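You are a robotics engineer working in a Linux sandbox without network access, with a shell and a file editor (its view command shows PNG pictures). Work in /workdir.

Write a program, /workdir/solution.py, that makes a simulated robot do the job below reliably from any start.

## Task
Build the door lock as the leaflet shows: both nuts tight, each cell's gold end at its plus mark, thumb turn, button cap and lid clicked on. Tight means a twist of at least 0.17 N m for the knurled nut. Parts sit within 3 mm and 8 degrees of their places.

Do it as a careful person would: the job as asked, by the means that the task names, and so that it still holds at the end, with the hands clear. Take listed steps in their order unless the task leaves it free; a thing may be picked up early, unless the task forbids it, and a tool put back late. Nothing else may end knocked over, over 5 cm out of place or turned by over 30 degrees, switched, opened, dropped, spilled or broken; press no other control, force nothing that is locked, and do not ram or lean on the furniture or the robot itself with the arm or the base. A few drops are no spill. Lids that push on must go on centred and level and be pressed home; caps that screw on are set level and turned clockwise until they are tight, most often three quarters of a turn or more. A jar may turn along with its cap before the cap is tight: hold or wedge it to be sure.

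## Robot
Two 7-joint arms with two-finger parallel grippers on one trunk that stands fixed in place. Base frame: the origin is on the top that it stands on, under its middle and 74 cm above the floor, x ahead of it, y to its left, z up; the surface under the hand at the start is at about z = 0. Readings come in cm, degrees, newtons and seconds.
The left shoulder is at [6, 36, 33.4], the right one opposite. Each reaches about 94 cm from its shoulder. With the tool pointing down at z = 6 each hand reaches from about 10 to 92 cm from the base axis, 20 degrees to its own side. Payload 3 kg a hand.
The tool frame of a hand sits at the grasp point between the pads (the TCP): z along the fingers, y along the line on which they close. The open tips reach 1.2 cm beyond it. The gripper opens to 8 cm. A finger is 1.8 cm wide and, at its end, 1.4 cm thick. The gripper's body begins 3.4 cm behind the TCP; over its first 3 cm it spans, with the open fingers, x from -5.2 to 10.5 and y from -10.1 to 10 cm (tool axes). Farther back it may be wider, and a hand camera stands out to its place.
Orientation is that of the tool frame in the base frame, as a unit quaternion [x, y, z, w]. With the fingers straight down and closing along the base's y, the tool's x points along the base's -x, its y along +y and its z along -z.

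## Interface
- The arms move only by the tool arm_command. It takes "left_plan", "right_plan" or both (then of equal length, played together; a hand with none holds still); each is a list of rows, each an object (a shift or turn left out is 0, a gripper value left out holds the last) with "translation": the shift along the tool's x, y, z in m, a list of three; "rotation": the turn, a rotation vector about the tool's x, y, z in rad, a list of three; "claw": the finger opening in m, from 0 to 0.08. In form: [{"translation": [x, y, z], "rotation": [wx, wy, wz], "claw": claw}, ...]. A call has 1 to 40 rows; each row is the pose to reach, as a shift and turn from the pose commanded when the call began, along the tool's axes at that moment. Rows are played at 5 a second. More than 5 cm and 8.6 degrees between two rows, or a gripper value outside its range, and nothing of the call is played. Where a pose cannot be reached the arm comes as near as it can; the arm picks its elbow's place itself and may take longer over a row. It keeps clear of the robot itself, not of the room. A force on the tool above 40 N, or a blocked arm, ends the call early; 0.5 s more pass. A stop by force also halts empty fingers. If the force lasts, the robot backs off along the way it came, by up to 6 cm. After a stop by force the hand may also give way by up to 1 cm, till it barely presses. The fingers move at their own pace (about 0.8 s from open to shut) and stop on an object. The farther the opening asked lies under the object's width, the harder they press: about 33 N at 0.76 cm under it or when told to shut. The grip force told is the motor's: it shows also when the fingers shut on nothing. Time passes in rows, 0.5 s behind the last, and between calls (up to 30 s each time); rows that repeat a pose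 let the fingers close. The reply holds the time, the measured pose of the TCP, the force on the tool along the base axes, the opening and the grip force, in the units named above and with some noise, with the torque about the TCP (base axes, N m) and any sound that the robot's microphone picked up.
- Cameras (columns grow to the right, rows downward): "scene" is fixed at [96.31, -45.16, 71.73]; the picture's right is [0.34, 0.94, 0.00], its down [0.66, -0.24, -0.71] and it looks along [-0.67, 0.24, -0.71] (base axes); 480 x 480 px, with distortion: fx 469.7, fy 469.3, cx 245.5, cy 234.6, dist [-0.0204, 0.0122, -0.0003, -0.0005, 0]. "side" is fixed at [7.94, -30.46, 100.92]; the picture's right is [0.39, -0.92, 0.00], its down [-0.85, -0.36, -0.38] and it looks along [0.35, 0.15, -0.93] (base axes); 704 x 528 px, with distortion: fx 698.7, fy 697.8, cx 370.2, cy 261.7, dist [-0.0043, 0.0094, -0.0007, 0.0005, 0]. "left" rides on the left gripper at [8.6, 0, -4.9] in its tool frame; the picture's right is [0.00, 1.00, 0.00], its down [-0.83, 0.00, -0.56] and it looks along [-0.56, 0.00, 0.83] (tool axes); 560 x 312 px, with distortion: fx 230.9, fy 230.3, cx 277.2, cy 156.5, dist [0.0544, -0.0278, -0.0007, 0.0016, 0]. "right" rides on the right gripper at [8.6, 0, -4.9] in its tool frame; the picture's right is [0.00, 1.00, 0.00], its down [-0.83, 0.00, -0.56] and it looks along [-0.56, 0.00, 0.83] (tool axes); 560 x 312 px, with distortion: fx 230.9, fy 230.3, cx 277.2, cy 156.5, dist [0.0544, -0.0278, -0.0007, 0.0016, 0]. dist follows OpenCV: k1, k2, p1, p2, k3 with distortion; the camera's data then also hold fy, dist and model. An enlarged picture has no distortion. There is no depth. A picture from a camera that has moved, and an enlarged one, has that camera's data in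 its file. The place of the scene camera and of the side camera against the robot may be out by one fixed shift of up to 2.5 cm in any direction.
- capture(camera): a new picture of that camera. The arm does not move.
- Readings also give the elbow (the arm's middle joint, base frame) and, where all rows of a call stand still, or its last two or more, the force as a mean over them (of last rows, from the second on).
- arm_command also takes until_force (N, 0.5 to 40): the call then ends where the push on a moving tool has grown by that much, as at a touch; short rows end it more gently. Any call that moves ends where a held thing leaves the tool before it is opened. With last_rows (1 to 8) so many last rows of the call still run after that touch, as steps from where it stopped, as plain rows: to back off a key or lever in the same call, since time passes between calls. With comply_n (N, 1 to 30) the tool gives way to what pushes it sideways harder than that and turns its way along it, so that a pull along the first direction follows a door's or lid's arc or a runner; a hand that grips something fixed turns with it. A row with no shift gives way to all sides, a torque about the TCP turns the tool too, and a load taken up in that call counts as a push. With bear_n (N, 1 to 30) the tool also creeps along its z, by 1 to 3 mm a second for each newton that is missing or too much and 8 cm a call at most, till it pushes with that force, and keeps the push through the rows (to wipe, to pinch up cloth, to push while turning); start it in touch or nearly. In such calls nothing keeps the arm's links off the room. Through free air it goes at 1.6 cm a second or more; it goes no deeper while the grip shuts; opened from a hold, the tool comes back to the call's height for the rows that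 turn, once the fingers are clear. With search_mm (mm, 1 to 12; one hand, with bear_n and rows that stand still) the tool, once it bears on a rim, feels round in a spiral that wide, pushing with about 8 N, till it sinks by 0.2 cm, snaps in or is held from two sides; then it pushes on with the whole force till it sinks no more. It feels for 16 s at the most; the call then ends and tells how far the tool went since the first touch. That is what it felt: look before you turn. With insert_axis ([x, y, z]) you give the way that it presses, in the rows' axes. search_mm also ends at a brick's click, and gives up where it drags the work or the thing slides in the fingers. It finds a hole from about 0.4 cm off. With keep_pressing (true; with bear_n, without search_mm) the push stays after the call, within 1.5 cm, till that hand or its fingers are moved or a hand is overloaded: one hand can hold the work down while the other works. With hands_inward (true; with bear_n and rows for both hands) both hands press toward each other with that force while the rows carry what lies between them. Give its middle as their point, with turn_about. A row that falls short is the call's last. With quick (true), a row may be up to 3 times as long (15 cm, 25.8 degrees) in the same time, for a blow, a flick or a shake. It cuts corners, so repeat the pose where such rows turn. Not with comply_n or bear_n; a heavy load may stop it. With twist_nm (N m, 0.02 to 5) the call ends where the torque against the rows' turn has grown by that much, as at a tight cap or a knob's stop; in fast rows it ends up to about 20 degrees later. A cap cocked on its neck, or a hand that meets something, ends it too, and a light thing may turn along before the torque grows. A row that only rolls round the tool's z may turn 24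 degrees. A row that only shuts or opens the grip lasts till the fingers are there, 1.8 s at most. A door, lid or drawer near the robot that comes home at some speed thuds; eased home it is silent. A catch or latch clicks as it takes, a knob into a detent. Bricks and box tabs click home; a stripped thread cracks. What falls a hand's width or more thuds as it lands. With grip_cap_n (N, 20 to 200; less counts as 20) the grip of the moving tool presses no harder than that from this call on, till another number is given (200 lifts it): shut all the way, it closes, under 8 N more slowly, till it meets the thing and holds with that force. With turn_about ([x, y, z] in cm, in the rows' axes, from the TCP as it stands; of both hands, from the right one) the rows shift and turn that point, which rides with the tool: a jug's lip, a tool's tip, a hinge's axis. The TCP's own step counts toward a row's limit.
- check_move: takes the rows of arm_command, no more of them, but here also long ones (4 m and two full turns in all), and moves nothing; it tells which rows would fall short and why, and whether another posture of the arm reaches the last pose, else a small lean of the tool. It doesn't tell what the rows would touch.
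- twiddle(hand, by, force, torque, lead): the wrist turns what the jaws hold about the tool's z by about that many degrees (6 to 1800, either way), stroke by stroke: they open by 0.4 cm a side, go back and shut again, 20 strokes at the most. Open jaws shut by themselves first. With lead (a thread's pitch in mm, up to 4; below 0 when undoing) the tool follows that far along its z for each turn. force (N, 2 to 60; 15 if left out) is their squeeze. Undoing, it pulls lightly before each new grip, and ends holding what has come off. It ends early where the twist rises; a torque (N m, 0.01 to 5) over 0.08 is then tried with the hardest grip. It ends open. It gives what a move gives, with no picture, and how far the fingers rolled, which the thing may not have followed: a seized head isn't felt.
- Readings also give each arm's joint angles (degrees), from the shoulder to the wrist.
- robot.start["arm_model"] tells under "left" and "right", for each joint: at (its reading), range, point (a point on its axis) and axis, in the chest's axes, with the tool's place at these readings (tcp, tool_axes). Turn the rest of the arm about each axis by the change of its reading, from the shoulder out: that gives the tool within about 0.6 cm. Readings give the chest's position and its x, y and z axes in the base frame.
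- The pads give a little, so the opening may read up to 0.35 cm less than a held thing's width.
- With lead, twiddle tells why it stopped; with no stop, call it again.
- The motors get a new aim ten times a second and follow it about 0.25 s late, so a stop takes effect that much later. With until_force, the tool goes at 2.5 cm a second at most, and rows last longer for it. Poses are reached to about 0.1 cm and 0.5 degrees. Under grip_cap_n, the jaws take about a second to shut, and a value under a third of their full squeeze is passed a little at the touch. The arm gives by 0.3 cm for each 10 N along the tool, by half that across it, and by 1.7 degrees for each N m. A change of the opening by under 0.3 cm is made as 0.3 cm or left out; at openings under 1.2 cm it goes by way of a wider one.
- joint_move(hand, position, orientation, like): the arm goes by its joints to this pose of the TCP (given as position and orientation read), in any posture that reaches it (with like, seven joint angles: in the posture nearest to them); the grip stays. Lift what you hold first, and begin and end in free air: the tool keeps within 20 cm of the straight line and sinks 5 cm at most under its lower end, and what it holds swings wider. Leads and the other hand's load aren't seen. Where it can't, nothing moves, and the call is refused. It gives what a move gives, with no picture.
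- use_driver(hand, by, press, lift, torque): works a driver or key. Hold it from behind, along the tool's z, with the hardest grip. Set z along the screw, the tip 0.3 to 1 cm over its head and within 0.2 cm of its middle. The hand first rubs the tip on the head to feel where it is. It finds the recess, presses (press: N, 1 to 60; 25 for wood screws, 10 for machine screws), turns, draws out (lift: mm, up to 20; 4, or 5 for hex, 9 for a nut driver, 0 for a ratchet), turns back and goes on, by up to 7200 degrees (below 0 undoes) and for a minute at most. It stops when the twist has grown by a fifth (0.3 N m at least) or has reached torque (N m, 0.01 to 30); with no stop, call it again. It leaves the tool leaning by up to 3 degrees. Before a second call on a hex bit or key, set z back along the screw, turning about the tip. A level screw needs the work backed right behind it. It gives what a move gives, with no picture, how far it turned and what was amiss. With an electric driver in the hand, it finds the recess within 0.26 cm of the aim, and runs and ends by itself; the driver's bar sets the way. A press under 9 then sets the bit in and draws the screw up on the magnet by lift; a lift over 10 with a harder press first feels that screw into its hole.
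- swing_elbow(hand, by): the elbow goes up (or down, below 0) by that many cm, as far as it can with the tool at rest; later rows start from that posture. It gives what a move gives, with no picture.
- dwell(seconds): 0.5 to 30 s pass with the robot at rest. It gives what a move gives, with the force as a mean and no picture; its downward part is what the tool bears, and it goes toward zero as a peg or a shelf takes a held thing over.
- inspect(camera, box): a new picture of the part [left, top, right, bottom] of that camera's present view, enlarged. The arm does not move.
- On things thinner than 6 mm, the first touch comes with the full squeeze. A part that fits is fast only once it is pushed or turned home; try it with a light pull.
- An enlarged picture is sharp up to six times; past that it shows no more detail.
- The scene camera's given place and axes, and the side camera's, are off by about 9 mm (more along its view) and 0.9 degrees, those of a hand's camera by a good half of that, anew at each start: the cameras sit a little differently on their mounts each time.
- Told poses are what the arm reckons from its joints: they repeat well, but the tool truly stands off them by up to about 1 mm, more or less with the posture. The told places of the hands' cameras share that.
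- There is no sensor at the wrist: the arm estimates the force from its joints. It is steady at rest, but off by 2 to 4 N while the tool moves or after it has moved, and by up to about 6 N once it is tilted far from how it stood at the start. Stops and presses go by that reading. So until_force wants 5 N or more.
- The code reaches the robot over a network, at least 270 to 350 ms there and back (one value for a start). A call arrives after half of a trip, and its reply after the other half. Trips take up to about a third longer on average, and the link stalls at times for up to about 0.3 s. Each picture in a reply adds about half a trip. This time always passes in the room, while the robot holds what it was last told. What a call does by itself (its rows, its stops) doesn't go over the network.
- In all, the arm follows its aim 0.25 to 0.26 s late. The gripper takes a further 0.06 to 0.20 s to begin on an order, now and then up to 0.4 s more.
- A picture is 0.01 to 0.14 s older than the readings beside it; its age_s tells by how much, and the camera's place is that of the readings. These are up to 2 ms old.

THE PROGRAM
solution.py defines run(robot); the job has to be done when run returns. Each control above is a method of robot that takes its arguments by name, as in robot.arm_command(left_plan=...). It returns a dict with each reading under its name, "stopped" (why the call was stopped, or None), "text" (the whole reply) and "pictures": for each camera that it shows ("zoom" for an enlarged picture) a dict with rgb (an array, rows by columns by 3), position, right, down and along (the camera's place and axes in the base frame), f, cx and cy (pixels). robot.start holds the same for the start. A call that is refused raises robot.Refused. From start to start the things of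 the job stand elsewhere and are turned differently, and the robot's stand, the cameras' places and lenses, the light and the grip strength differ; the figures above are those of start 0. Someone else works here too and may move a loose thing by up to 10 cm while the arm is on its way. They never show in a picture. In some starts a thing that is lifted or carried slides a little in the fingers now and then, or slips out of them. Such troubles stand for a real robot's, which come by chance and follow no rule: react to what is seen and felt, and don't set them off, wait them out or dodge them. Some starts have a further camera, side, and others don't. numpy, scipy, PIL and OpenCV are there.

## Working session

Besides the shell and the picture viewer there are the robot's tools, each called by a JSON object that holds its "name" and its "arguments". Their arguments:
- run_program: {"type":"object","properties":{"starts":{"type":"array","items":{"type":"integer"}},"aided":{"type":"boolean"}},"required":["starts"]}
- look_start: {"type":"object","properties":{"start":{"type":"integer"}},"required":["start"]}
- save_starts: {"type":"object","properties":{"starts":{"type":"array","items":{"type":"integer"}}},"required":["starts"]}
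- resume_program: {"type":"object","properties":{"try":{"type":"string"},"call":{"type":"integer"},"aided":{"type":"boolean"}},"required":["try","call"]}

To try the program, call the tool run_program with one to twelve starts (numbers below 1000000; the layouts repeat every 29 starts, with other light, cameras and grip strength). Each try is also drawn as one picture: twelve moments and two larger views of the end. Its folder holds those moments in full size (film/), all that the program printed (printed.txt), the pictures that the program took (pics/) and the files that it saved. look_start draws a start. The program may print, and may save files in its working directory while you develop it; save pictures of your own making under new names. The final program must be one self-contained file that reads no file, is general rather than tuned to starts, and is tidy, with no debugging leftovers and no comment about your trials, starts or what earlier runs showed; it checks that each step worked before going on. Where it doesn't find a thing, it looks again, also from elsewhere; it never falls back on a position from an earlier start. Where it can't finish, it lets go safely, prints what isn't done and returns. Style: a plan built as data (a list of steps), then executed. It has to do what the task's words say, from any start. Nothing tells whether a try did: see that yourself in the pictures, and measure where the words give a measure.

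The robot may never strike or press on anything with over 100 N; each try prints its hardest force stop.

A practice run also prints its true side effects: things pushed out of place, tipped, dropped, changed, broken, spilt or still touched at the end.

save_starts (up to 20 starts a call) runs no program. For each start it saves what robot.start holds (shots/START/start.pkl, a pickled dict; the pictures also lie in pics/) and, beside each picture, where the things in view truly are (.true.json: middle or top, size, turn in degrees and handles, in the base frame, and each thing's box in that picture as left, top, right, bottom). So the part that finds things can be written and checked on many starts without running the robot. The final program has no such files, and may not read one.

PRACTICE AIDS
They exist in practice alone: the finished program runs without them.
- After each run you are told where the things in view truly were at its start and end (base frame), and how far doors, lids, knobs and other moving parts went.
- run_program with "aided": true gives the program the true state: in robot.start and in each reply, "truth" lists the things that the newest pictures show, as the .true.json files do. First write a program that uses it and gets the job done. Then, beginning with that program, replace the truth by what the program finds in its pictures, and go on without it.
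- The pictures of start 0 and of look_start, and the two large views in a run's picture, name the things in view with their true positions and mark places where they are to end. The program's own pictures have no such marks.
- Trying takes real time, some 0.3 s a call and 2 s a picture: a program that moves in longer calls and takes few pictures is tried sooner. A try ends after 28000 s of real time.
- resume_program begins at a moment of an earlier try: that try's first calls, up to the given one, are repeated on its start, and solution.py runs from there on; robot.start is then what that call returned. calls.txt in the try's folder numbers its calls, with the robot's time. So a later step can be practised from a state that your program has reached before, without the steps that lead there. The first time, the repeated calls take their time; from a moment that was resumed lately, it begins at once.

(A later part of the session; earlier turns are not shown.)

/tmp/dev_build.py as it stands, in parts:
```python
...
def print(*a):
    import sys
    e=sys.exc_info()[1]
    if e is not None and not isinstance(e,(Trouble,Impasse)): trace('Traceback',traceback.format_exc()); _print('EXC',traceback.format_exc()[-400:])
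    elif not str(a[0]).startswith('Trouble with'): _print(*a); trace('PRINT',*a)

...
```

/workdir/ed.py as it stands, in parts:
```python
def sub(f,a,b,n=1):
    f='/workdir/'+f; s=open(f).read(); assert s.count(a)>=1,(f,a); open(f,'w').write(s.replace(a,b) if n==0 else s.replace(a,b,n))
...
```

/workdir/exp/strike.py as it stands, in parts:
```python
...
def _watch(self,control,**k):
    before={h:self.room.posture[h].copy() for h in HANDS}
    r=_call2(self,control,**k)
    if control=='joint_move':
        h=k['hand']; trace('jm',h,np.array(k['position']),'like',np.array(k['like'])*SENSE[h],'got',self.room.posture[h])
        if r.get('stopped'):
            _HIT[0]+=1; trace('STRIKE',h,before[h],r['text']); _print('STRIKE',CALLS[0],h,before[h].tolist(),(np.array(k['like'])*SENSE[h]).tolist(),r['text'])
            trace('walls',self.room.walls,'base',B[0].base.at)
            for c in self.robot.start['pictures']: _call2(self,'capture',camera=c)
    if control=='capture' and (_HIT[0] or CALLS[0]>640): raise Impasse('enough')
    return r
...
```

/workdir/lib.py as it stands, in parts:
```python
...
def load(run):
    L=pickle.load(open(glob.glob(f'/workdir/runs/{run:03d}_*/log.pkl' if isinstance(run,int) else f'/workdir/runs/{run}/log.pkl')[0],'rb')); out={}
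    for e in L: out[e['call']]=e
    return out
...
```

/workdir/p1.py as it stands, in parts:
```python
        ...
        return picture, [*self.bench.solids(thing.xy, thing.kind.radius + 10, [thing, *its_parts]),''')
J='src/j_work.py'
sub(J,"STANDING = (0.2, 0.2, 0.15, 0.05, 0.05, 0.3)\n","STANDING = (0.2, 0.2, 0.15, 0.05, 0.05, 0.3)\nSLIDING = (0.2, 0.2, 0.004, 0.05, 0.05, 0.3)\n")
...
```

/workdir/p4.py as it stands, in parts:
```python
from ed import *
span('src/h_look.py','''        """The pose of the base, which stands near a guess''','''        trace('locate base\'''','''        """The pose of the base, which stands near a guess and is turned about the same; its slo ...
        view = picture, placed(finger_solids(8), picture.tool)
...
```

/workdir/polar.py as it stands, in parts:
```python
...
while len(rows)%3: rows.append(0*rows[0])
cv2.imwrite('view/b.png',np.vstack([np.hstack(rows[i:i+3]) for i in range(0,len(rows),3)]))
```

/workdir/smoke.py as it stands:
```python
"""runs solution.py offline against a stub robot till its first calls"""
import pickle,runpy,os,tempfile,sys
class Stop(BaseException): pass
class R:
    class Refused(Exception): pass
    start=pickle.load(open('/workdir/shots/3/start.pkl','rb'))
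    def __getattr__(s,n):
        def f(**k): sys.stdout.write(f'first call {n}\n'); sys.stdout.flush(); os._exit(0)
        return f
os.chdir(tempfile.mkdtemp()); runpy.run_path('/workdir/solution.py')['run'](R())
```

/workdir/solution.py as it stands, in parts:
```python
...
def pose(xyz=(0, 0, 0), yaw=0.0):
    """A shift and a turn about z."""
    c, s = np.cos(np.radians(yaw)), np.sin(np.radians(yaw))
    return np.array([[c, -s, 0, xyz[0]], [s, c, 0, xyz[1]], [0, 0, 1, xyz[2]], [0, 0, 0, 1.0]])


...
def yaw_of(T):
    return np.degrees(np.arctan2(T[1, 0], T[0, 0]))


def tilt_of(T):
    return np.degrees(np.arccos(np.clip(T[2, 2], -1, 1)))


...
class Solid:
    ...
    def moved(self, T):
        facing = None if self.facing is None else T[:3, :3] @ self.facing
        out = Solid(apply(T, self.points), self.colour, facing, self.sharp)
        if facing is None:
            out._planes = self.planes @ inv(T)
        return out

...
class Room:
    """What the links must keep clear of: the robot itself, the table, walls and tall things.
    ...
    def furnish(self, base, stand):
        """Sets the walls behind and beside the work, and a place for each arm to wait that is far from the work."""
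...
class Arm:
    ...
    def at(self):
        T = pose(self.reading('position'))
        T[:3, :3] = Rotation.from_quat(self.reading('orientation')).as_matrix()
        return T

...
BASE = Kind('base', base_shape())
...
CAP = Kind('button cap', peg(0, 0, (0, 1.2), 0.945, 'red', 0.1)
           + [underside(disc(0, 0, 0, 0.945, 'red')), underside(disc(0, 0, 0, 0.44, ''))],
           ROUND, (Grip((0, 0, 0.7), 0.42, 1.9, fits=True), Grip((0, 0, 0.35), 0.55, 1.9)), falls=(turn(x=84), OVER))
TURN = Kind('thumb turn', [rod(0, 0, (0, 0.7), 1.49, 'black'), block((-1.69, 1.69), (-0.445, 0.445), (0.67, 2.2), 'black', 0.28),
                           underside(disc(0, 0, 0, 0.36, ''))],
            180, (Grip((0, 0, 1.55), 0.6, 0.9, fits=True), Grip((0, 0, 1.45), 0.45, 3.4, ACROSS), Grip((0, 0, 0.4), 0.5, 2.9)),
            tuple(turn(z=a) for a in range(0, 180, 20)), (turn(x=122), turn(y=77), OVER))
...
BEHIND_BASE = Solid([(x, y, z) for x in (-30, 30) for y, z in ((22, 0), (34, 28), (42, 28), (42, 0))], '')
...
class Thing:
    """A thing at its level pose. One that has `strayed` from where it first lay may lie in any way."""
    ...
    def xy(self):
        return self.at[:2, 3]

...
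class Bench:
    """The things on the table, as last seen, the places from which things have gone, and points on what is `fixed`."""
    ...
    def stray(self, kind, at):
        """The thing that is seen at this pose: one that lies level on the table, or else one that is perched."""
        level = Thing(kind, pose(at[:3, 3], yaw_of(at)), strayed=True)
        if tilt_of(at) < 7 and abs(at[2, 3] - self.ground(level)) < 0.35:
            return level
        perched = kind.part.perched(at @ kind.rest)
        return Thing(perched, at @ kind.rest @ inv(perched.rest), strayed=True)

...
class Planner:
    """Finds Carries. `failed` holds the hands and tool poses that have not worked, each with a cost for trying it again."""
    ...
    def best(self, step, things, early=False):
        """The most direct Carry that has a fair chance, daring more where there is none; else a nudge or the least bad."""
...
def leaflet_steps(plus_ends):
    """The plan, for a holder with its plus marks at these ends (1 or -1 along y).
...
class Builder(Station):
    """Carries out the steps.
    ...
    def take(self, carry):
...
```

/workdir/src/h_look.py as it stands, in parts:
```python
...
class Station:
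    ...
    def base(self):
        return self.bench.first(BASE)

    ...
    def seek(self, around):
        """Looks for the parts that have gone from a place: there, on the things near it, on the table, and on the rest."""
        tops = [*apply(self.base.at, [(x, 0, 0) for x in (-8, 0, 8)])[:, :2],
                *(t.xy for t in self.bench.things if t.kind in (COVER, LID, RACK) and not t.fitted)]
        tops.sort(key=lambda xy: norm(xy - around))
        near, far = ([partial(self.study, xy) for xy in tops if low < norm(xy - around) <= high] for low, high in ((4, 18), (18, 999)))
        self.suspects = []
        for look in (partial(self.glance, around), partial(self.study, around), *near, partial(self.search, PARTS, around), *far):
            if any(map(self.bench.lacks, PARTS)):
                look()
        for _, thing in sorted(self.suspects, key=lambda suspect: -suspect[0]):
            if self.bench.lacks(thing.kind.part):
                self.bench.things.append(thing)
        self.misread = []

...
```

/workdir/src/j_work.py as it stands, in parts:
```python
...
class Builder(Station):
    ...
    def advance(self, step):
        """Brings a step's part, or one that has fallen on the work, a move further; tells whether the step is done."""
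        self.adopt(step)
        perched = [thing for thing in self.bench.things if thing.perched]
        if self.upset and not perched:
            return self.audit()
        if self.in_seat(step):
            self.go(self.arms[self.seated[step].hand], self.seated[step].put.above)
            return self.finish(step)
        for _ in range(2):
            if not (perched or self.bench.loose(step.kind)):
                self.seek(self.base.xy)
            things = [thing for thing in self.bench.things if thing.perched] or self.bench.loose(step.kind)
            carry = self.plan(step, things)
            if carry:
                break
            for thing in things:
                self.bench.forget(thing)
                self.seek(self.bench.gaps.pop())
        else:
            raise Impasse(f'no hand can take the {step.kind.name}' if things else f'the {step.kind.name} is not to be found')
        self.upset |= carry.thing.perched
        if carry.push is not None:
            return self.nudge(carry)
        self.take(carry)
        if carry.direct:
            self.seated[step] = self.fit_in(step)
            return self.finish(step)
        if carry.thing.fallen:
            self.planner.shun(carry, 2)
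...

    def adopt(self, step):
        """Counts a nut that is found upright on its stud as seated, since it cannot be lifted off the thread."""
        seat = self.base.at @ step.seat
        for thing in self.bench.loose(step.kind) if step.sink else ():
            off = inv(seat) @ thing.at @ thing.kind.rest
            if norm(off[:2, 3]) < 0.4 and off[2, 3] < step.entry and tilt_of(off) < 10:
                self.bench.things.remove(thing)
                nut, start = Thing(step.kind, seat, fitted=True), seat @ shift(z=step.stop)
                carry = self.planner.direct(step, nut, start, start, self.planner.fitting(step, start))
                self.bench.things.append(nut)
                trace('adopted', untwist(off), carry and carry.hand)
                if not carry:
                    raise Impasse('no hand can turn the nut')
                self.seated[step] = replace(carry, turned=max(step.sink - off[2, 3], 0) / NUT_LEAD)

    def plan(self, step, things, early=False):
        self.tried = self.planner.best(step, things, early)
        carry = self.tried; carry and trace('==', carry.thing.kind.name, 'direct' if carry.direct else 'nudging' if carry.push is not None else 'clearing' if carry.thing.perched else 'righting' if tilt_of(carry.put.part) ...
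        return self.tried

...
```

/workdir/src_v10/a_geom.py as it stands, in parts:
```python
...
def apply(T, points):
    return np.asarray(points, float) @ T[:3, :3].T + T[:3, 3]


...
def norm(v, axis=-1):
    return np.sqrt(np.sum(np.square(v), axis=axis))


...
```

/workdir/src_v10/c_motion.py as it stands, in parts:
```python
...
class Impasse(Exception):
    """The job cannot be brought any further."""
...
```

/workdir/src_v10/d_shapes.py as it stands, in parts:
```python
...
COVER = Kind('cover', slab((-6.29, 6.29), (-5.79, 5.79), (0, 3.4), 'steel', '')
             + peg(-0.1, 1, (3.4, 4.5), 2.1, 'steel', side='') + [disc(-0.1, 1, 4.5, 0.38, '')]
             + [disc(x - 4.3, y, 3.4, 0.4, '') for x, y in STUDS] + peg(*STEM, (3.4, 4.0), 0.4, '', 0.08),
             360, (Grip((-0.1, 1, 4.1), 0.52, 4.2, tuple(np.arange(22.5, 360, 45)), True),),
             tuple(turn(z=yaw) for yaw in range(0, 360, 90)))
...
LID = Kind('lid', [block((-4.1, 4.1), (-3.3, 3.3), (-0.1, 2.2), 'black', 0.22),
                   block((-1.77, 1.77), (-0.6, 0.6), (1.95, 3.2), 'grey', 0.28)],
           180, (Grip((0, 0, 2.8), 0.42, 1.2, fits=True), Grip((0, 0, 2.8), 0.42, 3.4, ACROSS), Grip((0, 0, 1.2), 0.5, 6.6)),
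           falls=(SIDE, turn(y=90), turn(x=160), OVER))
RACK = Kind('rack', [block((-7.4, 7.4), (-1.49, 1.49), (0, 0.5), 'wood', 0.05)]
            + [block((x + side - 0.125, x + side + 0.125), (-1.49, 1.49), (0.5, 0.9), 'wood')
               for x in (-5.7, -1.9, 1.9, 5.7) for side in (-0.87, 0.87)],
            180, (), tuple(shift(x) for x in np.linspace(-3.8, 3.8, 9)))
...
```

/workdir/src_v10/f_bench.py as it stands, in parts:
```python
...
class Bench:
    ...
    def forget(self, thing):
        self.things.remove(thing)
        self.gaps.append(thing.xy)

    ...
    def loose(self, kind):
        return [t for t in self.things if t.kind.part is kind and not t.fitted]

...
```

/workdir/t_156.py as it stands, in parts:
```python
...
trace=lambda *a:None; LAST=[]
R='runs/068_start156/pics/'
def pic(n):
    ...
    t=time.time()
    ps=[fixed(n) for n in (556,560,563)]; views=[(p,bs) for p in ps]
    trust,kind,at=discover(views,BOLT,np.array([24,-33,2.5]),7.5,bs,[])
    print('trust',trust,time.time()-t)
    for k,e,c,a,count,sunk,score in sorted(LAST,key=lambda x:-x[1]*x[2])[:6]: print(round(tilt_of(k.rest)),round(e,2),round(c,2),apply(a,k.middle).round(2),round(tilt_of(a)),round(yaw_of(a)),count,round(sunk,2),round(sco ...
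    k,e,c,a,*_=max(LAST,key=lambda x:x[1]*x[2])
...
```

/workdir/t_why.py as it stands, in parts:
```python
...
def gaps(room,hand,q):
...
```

View /workdir/view/a.png

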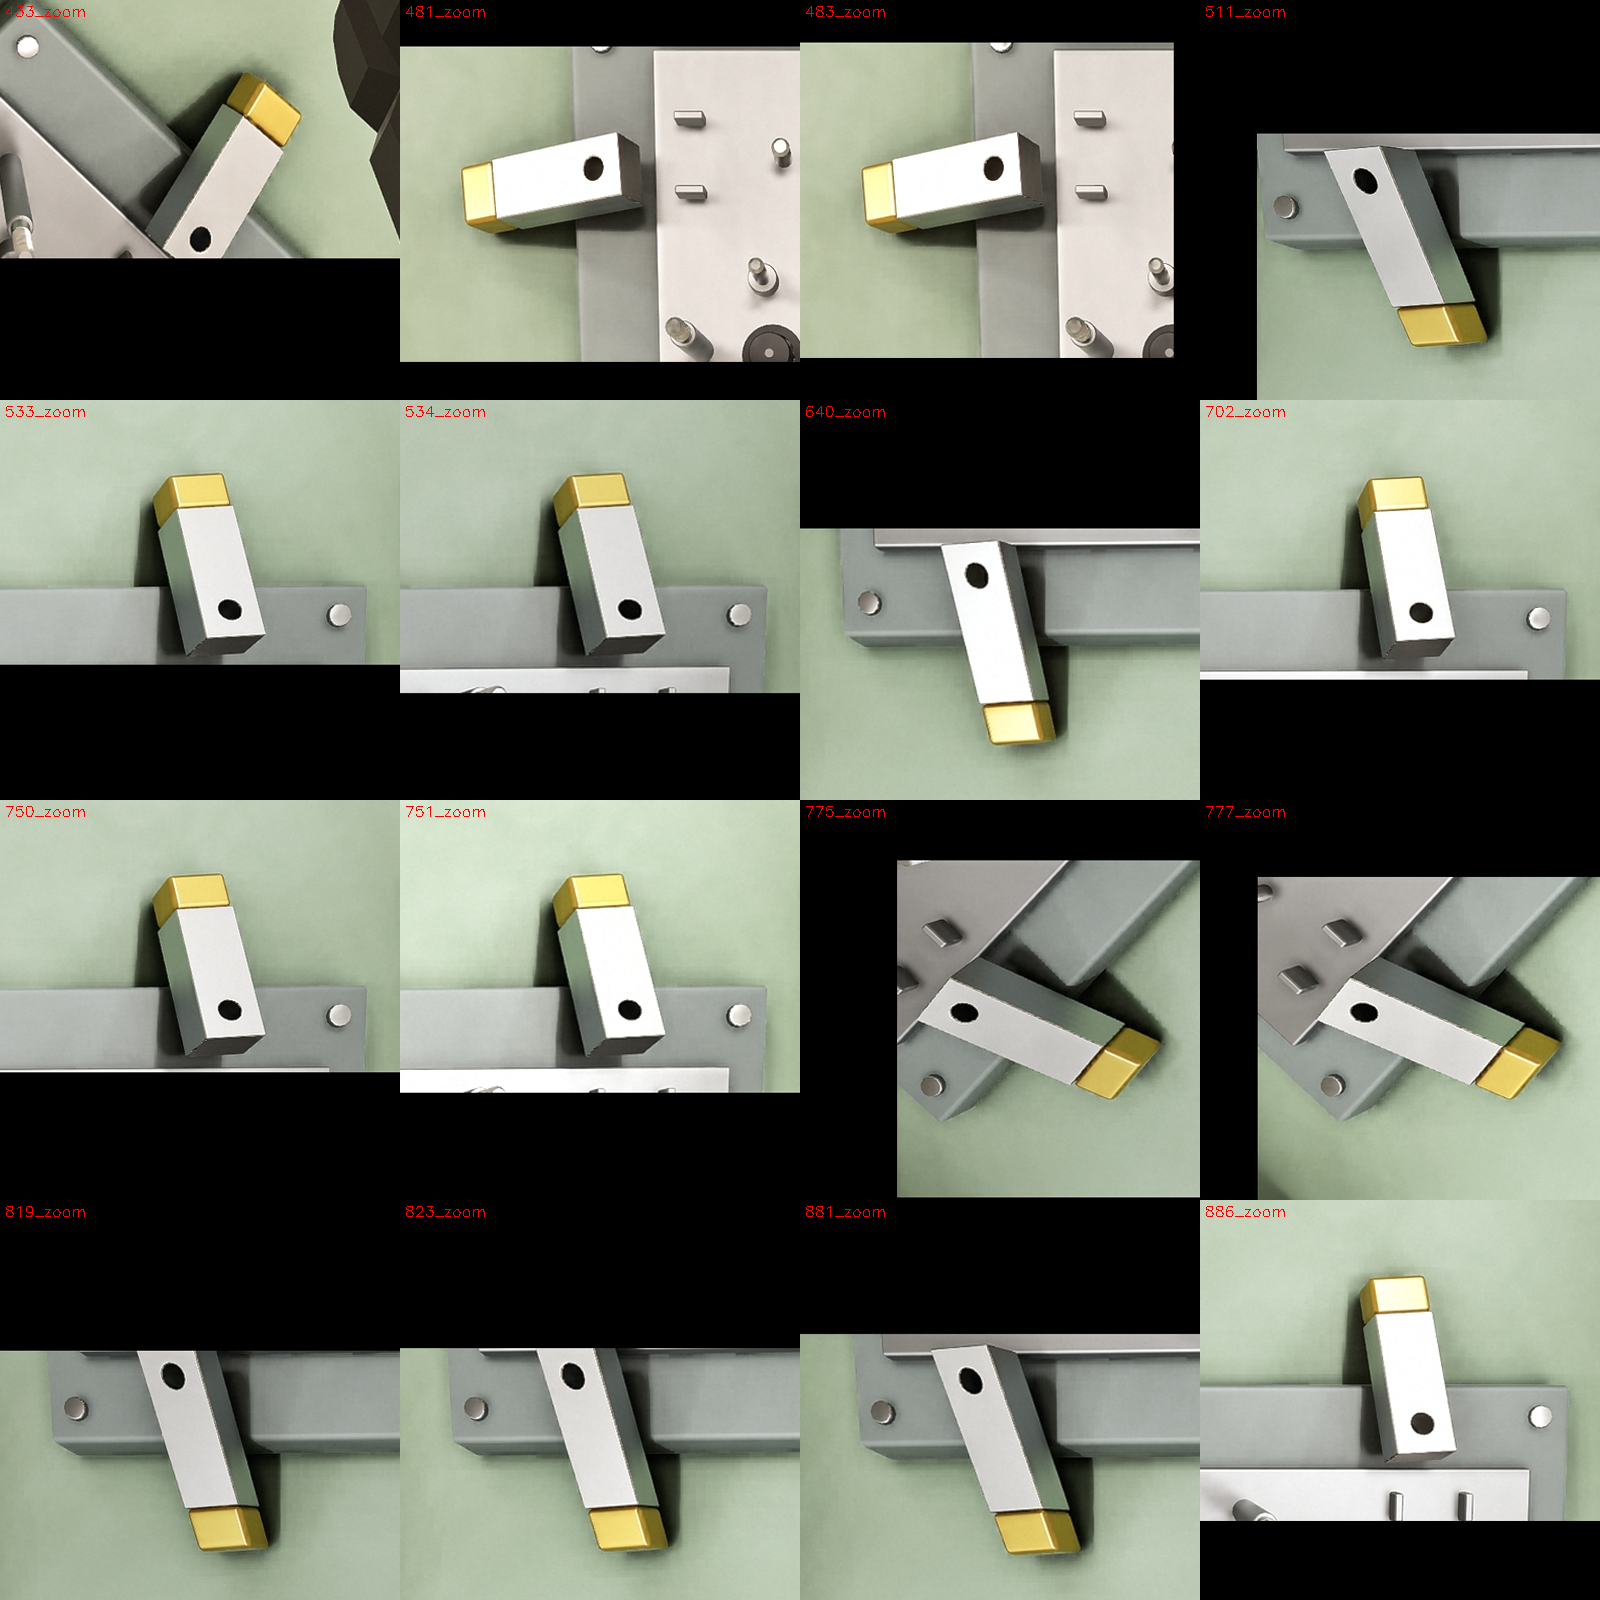

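```bash
cd /workdir && python - <<'EOF'
import cv2,json,numpy as np,glob,os
R='runs/068_start156/pics/'; t=[]
for n in (544,545,556,560,563,566,573,576,580,583,586,589,592,597,600,603,606,612,616,619,910,1072,1617,1626,1636,1647,1655,1658):
    f=glob.glob(f'{R}{n}_*.json')
    if not f: continue
    j=json.load(open(f[0])); im=cv2.imread(f[0][:-5]+'.png'); p=np.array(j['position']); a=np.array(j['along'])+ (im.shape[1]/2-j['cx'])/j['f']*np.array(j['right'])+(im.shape[0]/2-j['cy'])/j['f']*np.array(j['down'])
    aim=p+a*(2.5-p[2])/a[2]; im=cv2.resize(im,(320,178)); cv2.putText(im,f'{n} {aim[:2].round().astype(int)}',(4,14),0,.5,(0,0,255),2); t.append(im)
while len(t)%5: t.append(0*t[0])
cv2.imwrite('view/b.png',np.vstack([np.hstack(t[i:i+5]) for i in range(0,len(t),5)]))
EOF
sed -n 307,349p src/e_vision.py; grep -n "def identify" -A32 src/e_vision.py
```

```text
TILTS = (np.eye(4), turn(x=24), turn(x=-24), turn(y=24), turn(y=-24))


class Scan:
    """A picture made ready for trying a shape at all points of a grid at once, to within `slack`."""
    SHRINK, WAYS = 3, 8

    def __init__(self, picture, grid, slack):
        self.picture = picture
        self.size = np.array([picture.width, picture.height]) // self.SHRINK
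        u, v = (picture.project(grid) // self.SHRINK).clip(0, self.size - 1).astype(int).T
        self.index = v * self.size[0] + u
        dx, dy = (cv2.Sobel(tone(picture.light), -1, *order) / 4 for order in ((1, 0), (0, 1)))
        whole = np.hypot(norm(dx), norm(dy)) + 1e-6
        width = 2 * round(slack * picture.focal[0] / norm(grid.mean(0) - picture.at[:3, 3])) + 1
        spot_of_slack = cv2.getStructuringElement(cv2.MORPH_ELLIPSE, (width, width))
        self.maps = {colour: self.shrunk(shade(picture, colour)) for colour in COLOURS}
        for way in range(self.WAYS):
            across = norm(dx * np.cos(way * np.pi / self.WAYS) + dy * np.sin(way * np.pi / self.WAYS))
            strength = ((across - 0.4) / 1.2).clip(0, 1) * (across / whole) ** 16
            self.maps[way] = self.shrunk(cv2.dilate(cv2.blur(strength, (3, 3)), spot_of_slack))

    def shrunk(self, image):
        small = cv2.resize(image.astype(np.float32), tuple(self.size), interpolation=cv2.INTER_AREA)
        return np.pad(small, self.size[::-1, None])

    def scores(self, kind, at):
        """How well edges and colours show a kind, turned as at this pose, with its middle at each point of the grid."""
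        def mean(names, points):
            offsets = np.rint((self.picture.project(apply(at, points)) - middle) / self.SHRINK).astype(int)
            total = sum(self.maps[name][v:v + height, u:u + width]
                        for name, (u, v) in zip(names, (offsets + self.size).clip(0, 2 * self.size)))
            return total / len(points)

        (width, height), middle = self.size, self.picture.project(apply(at, kind.middle))
        points, normals = outline(self.picture, kind.solids, at, [])
        ways = np.rint(np.arctan2(normals[:, 1], normals[:, 0]) / np.pi * self.WAYS).astype(int) % self.WAYS
        few = slice(None, None, 1 + len(points) // 60)
        inner = probes(kind)[0]
        colours = np.exp(np.average([np.log(0.1 + 0.9 * mean(itertools.repeat(colour), p)) for colour, p in inner.items()],
                                    axis=0, weights=np.sqrt([len(p) for p in inner.values()])))
        return (mean(ways[few], points[few]) * colours).ravel()[self.index]

274:def identify(view, kinds, guess, known):
275-    """Which of the kinds the view shows at about the guess, and its level pose; None if it shows none of them.
276-
277-    The kind and pose that account for the most edges win; the first kind, at the guess, has a start, and needs
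278-    less proof if it is `known` to have lain there.
279-    """
280-    picture, found, slack = view[0], [], 4 if len(kinds) > 1 or kinds[0].part is not kinds[0] else 0.05
281-    for kind in kinds:
282-        best = 0
283-        for start in [guess] * (kind is kinds[0]) + [at for _, at in spot(picture, kind, guess[:3, 3], 1.5, z=guess[2, 3])]:
284-            for doubt in kind.doubts:
285-                at, edges = fit([view], kind.solids, start @ doubt, (0.8, 0.8, 0.03 + slack / 40, slack, slack, 8), 0.5)
286-                colours, count = likeness(picture, kind, at) + 0.2, len(outline(picture, kind.solids, at, view[1])[0])
287-                best = max(best, edges * colours)
288-                LAST.append((kind, edges, edges * colours, at, count))
289-                expected = kind is kinds[0] and abs(wrap(yaw_of(at) - yaw_of(guess), kind.period)) < 30
290-                ease = 0.75 if known and expected and norm((at - guess)[:2, 3]) < 0.8 else 1
291-                plain = edges > 0.8 and (kind.part is kind or colours > 0.5)
292-                fair = edges * colours > ease * (0.6 if kind.part in (BUZZER, TURN) else 0.38)
293-                if plain or fair and edges > (0.52 if kind.radius < 3 else 0.4):
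294-                    yaw = yaw_of(guess) + wrap(yaw_of(at) - yaw_of(guess), kind.period)
295-                    weight = count * (edges - 0.5 + 0.07 * expected) * colours * 1.5 ** np.sign(marks_shown(picture, kind, at))
296-                    found.append((weight, kind, pose((*at[:2, 3], guess[2, 3]), yaw)))
297-            if best > 0.75:
298-                break
299-    return max(found, key=lambda item: item[0])[1:] if found else None
300-
301-
302-LAST = []
303-
304-
305-# ---------------------------------------------------------------- finding a part that lies anyhow
306-
```

View /workdir/view/b.png

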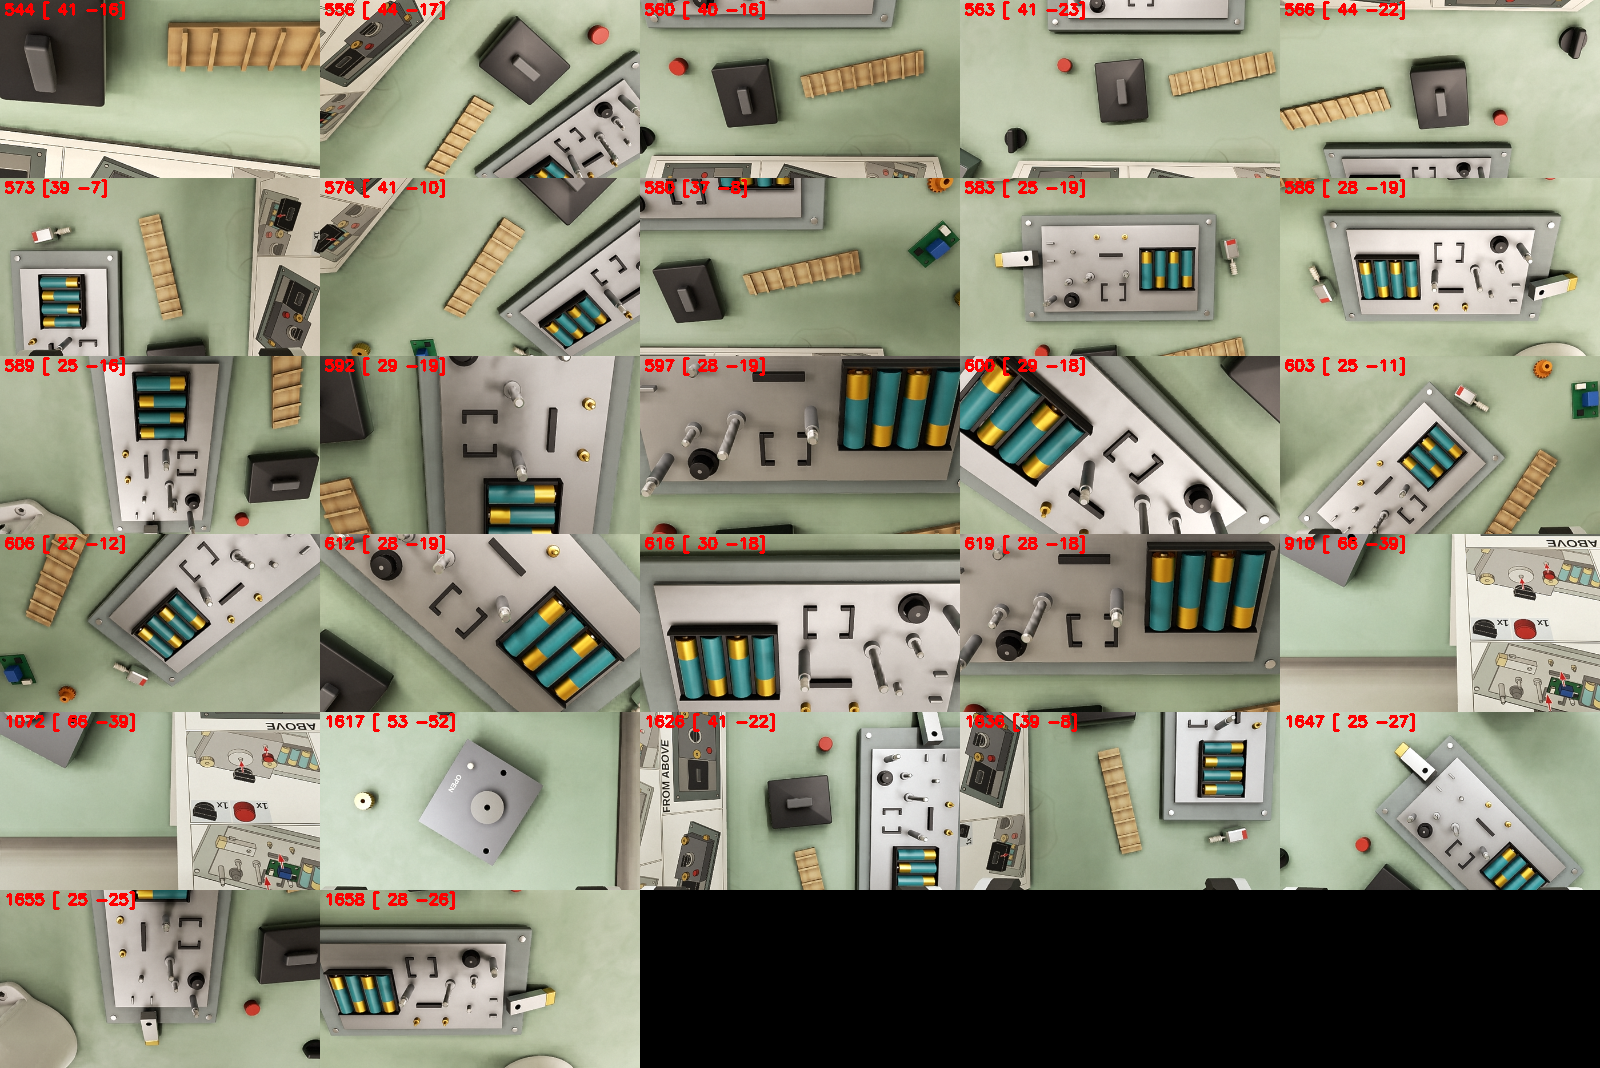

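```bash
cd /workdir && cp -r src src_v11 && sed -i 's/for n in (556,560,563)/for n in (1647,1655,1658)/; s/np.array(\[24,-33,2.5\])/np.array([25.57,-26.8,2.5])/' t_156.py && timeout 100 python t_156.py; python - <<'EOF'
from ed import sub
sub('src/h_look.py','''        """Looks for the parts that have gone from a place: there, on the things near it, on the table, and on the rest."""
        tops = [*apply(self.base.at, [(x, 0, 0) for x in (-8, 0, 8)])[:, :2],
                *(t.xy for t in self.bench.things if t.kind in (COVER, LID, RACK) and not t.fitted)]
        tops.sort(key=lambda xy: norm(xy - around))
        near, far = ([partial(self.study, xy) for xy in tops if low < norm(xy - around) <= high] for low, high in ((4, 18), (18, 999)))
''','''        """Looks for parts that have gone from a place: there, on the base and things near, on the table, and on the rest."""
        on_base = apply(self.base.at, [(x, 0, 0) for x in (-9, 0, 9)])[:, :2]
        tops = [t.xy for t in self.bench.things if t.kind in (COVER, LID, RACK) and not t.fitted]
        near, far = ([partial(self.study, xy) for xy in sorted(places, key=lambda xy: norm(xy - around)) if norm(xy - around) > 4]
                     for places in ([*on_base, *(xy for xy in tops if norm(xy - around) <= 18)],
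                                    [xy for xy in tops if norm(xy - around) > 18]))
''')
sub('src/j_work.py','''        for _ in range(2):
            if not (perched or self.bench.loose(step.kind)):
                self.seek(self.base.xy)
            things = [thing for thing in self.bench.things if thing.perched] or self.bench.loose(step.kind)
            carry = self.plan(step, things)
            if carry:
                break
            for thing in things:
                self.bench.forget(thing)
                self.seek(self.bench.gaps.pop())
        else:
            raise Impasse(f'no hand can take the {step.kind.name}' if things else f'the {step.kind.name} is not to be found')
        self.upset |=''','''        carry = self.choose(step)
        self.upset |=''')
sub('src/j_work.py','''    def adopt(self, step):''','''    def choose(self, step):
        """The next Carry for a step. What no hand can take may have been misread, so it is looked for anew."""
        barred = []
        for looks_left in reversed(range(4)):
            if not (any(thing.perched for thing in self.bench.things) or self.bench.loose(step.kind)):
                self.seek(self.base.xy)
            things = [thing for thing in self.bench.things if thing.perched] or self.bench.loose(step.kind)
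            carry = self.plan(step, things)
            if carry:
                return carry
            for thing in things if looks_left else ():
                barred += [thing.xy] * thing.strayed
                self.misread += barred
                self.bench.forget(thing)
                self.seek(self.bench.gaps.pop())
        raise Impasse(f'no hand can take the {step.kind.name}' if things else f'the {step.kind.name} is not to be found')

    def adopt(self, step):''')
sub('src/j_work.py','''        perched = [thing for thing in self.bench.things if thing.perched]
        if self.upset and not perched:''','''        if self.upset and not any(thing.perched for thing in self.bench.things):''')
EOF
grep -n "def advance" -A22 src/j_work.py
```

```text
1647 base [-0.12 -0.12  0.3  -0.59  0.64  0.43] 0.79
1655 base [-0.73 -0.16  0.74 -0.42  0.52  0.36] 0.88
1658 base [-0.13  0.74  0.74  0.74  0.29  0.53] 0.69
trust 1.3399664786445697 4.3041462898254395
78:    def advance(self, step):
79-        """Brings a step's part, or one that has fallen on the work, a move further; tells whether the step is done."""
80-        self.adopt(step)
81-        if self.upset and not any(thing.perched for thing in self.bench.things):
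82-            return self.audit()
83-        if self.in_seat(step):
84-            self.go(self.arms[self.seated[step].hand], self.seated[step].put.above)
85-            return self.finish(step)
86-        carry = self.choose(step)
87-        self.upset |= carry.thing.perched
88-        if carry.push is not None:
89-            return self.nudge(carry)
90-        self.take(carry)
91-        if carry.direct:
92-            self.seated[step] = self.fit_in(step)
93-            return self.finish(step)
94-        if carry.thing.fallen:
95-            self.planner.shun(carry, 2)
96-        return self.set_down(sure=not carry.thing.fallen)
97-
98-    def choose(self, step):
99-        """The next Carry for a step. What no hand can take may have been misread, so it is looked for anew."""
100-        barred = []
Traceback (most recent call last):
  File "/workdir/t_156.py", line 15, in <module>
    k,e,c,a,*_=max(LAST,key=lambda x:x[1]*x[2])
               ~~~^^^^^^^^^^^^^^^^^^^^^^^^^^^^^
ValueError: max() iterable argument is empty
```

```bash
cd /workdir && python - <<'EOF'
s=open('t_156.py').read()
s=s[:s.index("    for k,e,c,a,count")]+'''    k,a=kind,at; print(round(tilt_of(k.rest)),apply(a,k.middle).round(2),round(tilt_of(a)),round(yaw_of(a)))
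    room=Room(); room.furnish(base,BEHIND_BASE.moved(base)); room.posture=dict(room.parked)
    steps=leaflet_steps((1,1,1,1))
    bench=Bench([Thing(BASE,base,True),*(Thing(s.kind,base@s.seat,True) for s in steps[:5]),Thing(CAP,pose((37.7,-30.4,0))),Thing(LID,pose((41.3,-22.4,0),-175)),Thing(TURN,pose((48.3,-37.8,0)))])
    th=bench.stray(k,a); bench.things.append(th)
    print('perched',th.perched,th.at[:3,3],len(th.kind.grips))
    c=Planner(room,bench).best(steps[5],[th])
    print(c and (c.hand,c.cost,c.take.cost,c.width,c.push,c.put and c.put.part[:3,3],room.daring),time.time()-t)
'''
open('t_156.py','w').write(s)
EOF
timeout 150 python t_156.py; python final.py && python smoke.py; diff final_v5.py solution.py
```

```text
1647 base [-0.12 -0.12  0.3  -0.59  0.64  0.43] 0.79
1655 base [-0.73 -0.16  0.74 -0.42  0.52  0.36] 0.88
1658 base [-0.13  0.74  0.74  0.74  0.29  0.53] 0.69
trust 1.3399664786445697 4.08420991897583
0 [ 24.1  -33.17   1.7 ] 20 -87
perched True [ 24.0996124  -33.17174014   0.08741639] 23
('left', np.float64(19.705690725952223), np.float64(10.341939694562875), np.float64(2.0782364538322295), None, array([40.57,  2.2 ,  0.  ]), 0.8) 15.248207569122314
2591 lines, longest 138
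first call joint_move
1989,1993c1989,1994
<         """Looks for the parts that have gone from a place: there, on the things near it, on the table, and on the rest."""
<         tops = [*apply(self.base.at, [(x, 0, 0) for x in (-8, 0, 8)])[:, :2],
<                 *(t.xy for t in self.bench.things if t.kind in (COVER, LID, RACK) and not t.fitted)]
<         tops.sort(key=lambda xy: norm(xy - around))
<         near, far = ([partial(self.study, xy) for xy in tops if low < norm(xy - around) <= high] for low, high in ((4, 18), (18, 999)))
---
>         """Looks for parts that have gone from a place: there, on the base and things near, on the table, and on the rest."""
>         on_base = apply(self.base.at, [(x, 0, 0) for x in (-9, 0, 9)])[:, :2]
>         tops = [t.xy for t in self.bench.things if t.kind in (COVER, LID, RACK) and not t.fitted]
>         near, far = ([partial(self.study, xy) for xy in sorted(places, key=lambda xy: norm(xy - around)) if norm(xy - around) > 4]
>                      for places in ([*on_base, *(xy for xy in tops if norm(xy - around) <= 18)],
>                                     [xy for xy in tops if norm(xy - around) > 18]))
2225,2226c2226
<         perched = [thing for thing in self.bench.things if thing.perched]
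<         if self.upset and not perched:
---
>         if self.upset and not any(thing.perched for thing in self.bench.things):
2231,2242c2231
<         for _ in range(2):
<             if not (perched or self.bench.loose(step.kind)):
<                 self.seek(self.base.xy)
<             things = [thing for thing in self.bench.things if thing.perched] or self.bench.loose(step.kind)
<             carry = self.plan(step, things)
<             if carry:
<                 break
<             for thing in things:
<                 self.bench.forget(thing)
<                 self.seek(self.bench.gaps.pop())
<         else:
<             raise Impasse(f'no hand can take the {step.kind.name}' if things else f'the {step.kind.name} is not to be found')
---
>         carry = self.choose(step)
2252a2242,2258
> 
>     def choose(self, step):
>         """The next Carry for a step. What no hand can take may have been misread, so it is looked for anew."""
>         barred = []
>         for looks_left in reversed(range(4)):
>             if not (any(thing.perched for thing in self.bench.things) or self.bench.loose(step.kind)):
>                 self.seek(self.base.xy)
>             things = [thing for thing in self.bench.things if thing.perched] or self.bench.loose(step.kind)
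>             carry = self.plan(step, things)
>             if carry:
>                 return carry
>             for thing in things if looks_left else ():
>                 barred += [thing.xy] * thing.strayed
>                 self.misread += barred
>                 self.bench.forget(thing)
>                 self.seek(self.bench.gaps.pop())
>         raise Impasse(f'no hand can take the {step.kind.name}' if things else f'the {step.kind.name} is not to be found')
```

```bash
cd /workdir && python - <<'EOF'
from ed import sub
sub('src/h_look.py','''        on_base = apply(self.base.at, [(x, 0, 0) for x in (-9, 0, 9)])[:, :2]
        tops = [t.xy for t in self.bench.things if t.kind in (COVER, LID, RACK) and not t.fitted]
        near, far = ([partial(self.study, xy) for xy in sorted(places, key=lambda xy: norm(xy - around)) if norm(xy - around) > 4]
                     for places in ([*on_base, *(xy for xy in tops if norm(xy - around) <= 18)],
                                    [xy for xy in tops if norm(xy - around) > 18]))
''','''        tops = [(xy, 9) for xy in apply(self.base.at, [(x, 0, 0) for x in (-8, 0, 8)])[:, :2]]
        far = []
        for thing in self.bench.things:
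            if thing.kind in (COVER, LID, RACK) and not thing.fitted:
                (tops if norm(thing.xy - around) <= 18 else far).append((thing.xy, 7.5))
        near, far = ([partial(self.study, xy, reach) for xy, reach in sorted(places, key=lambda place: norm(place[0] - around))
                      if norm(xy - around) > 4] for places in (tops, far))
''')
EOF
python final.py && python smoke.py && cp solution.py final_v6.py && sed -i 's/2.5\]),7.5,bs/2.5]),9,bs/; s/^    room=Room.*/    raise SystemExit/' t_156.py && timeout 60 python t_156.py | tail -2 && python - <<'EOF'
import solution as S, numpy as np
b=S.Builder.__new__(S.Builder); base=S.pose((25.57,-18.8,0),-90)
b.bench=S.Bench([S.Thing(S.BASE,base,True),S.Thing(S.LID,S.pose((41,-22,0))),S.Thing(S.COVER,S.pose((53,-51,0)))]); b.misread=[]; b.phantoms=[]
log=[]; b.glance=lambda xy:log.append('glance'); b.study=lambda xy,r=7.5:log.append((xy.round().tolist(),r)); b.search=lambda *a:log.append('search')
b.seek(np.array([41,-16.])); print(log)
n=[0]
def seek(xy):
    n[0]+=1; print('seek',n[0],len(b.misread)); b.misread=[]; b.bench.things.append(S.Thing(S.BOLT,S.pose((20*n[0],0,0)),strayed=True))
b.seek=seek; step=S.leaflet_steps((1,1,1,1))[5]
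b.plan=lambda step,things:'carry' if n[0]==3 else None; print(b.choose(step))
b.plan=lambda step,things:None
try: b.choose(step)
except S.Impasse as e: print(e)
EOF
```

```text
2593 lines, longest 138
first call joint_move
trust 1.3401573823878725 4.971801996231079
0 [ 24.1  -33.17   1.7 ] 20 -87
['glance', ([41.0, -16.0], 7.5), ([41.0, -22.0], 7.5), ([26.0, -19.0], 9), ([26.0, -11.0], 9), ([26.0, -27.0], 9), 'search', ([53.0, -51.0], 7.5)]
seek 1 0
seek 2 1
seek 3 2
carry
seek 4 1
seek 5 2
seek 6 3
no hand can take the bolt
```

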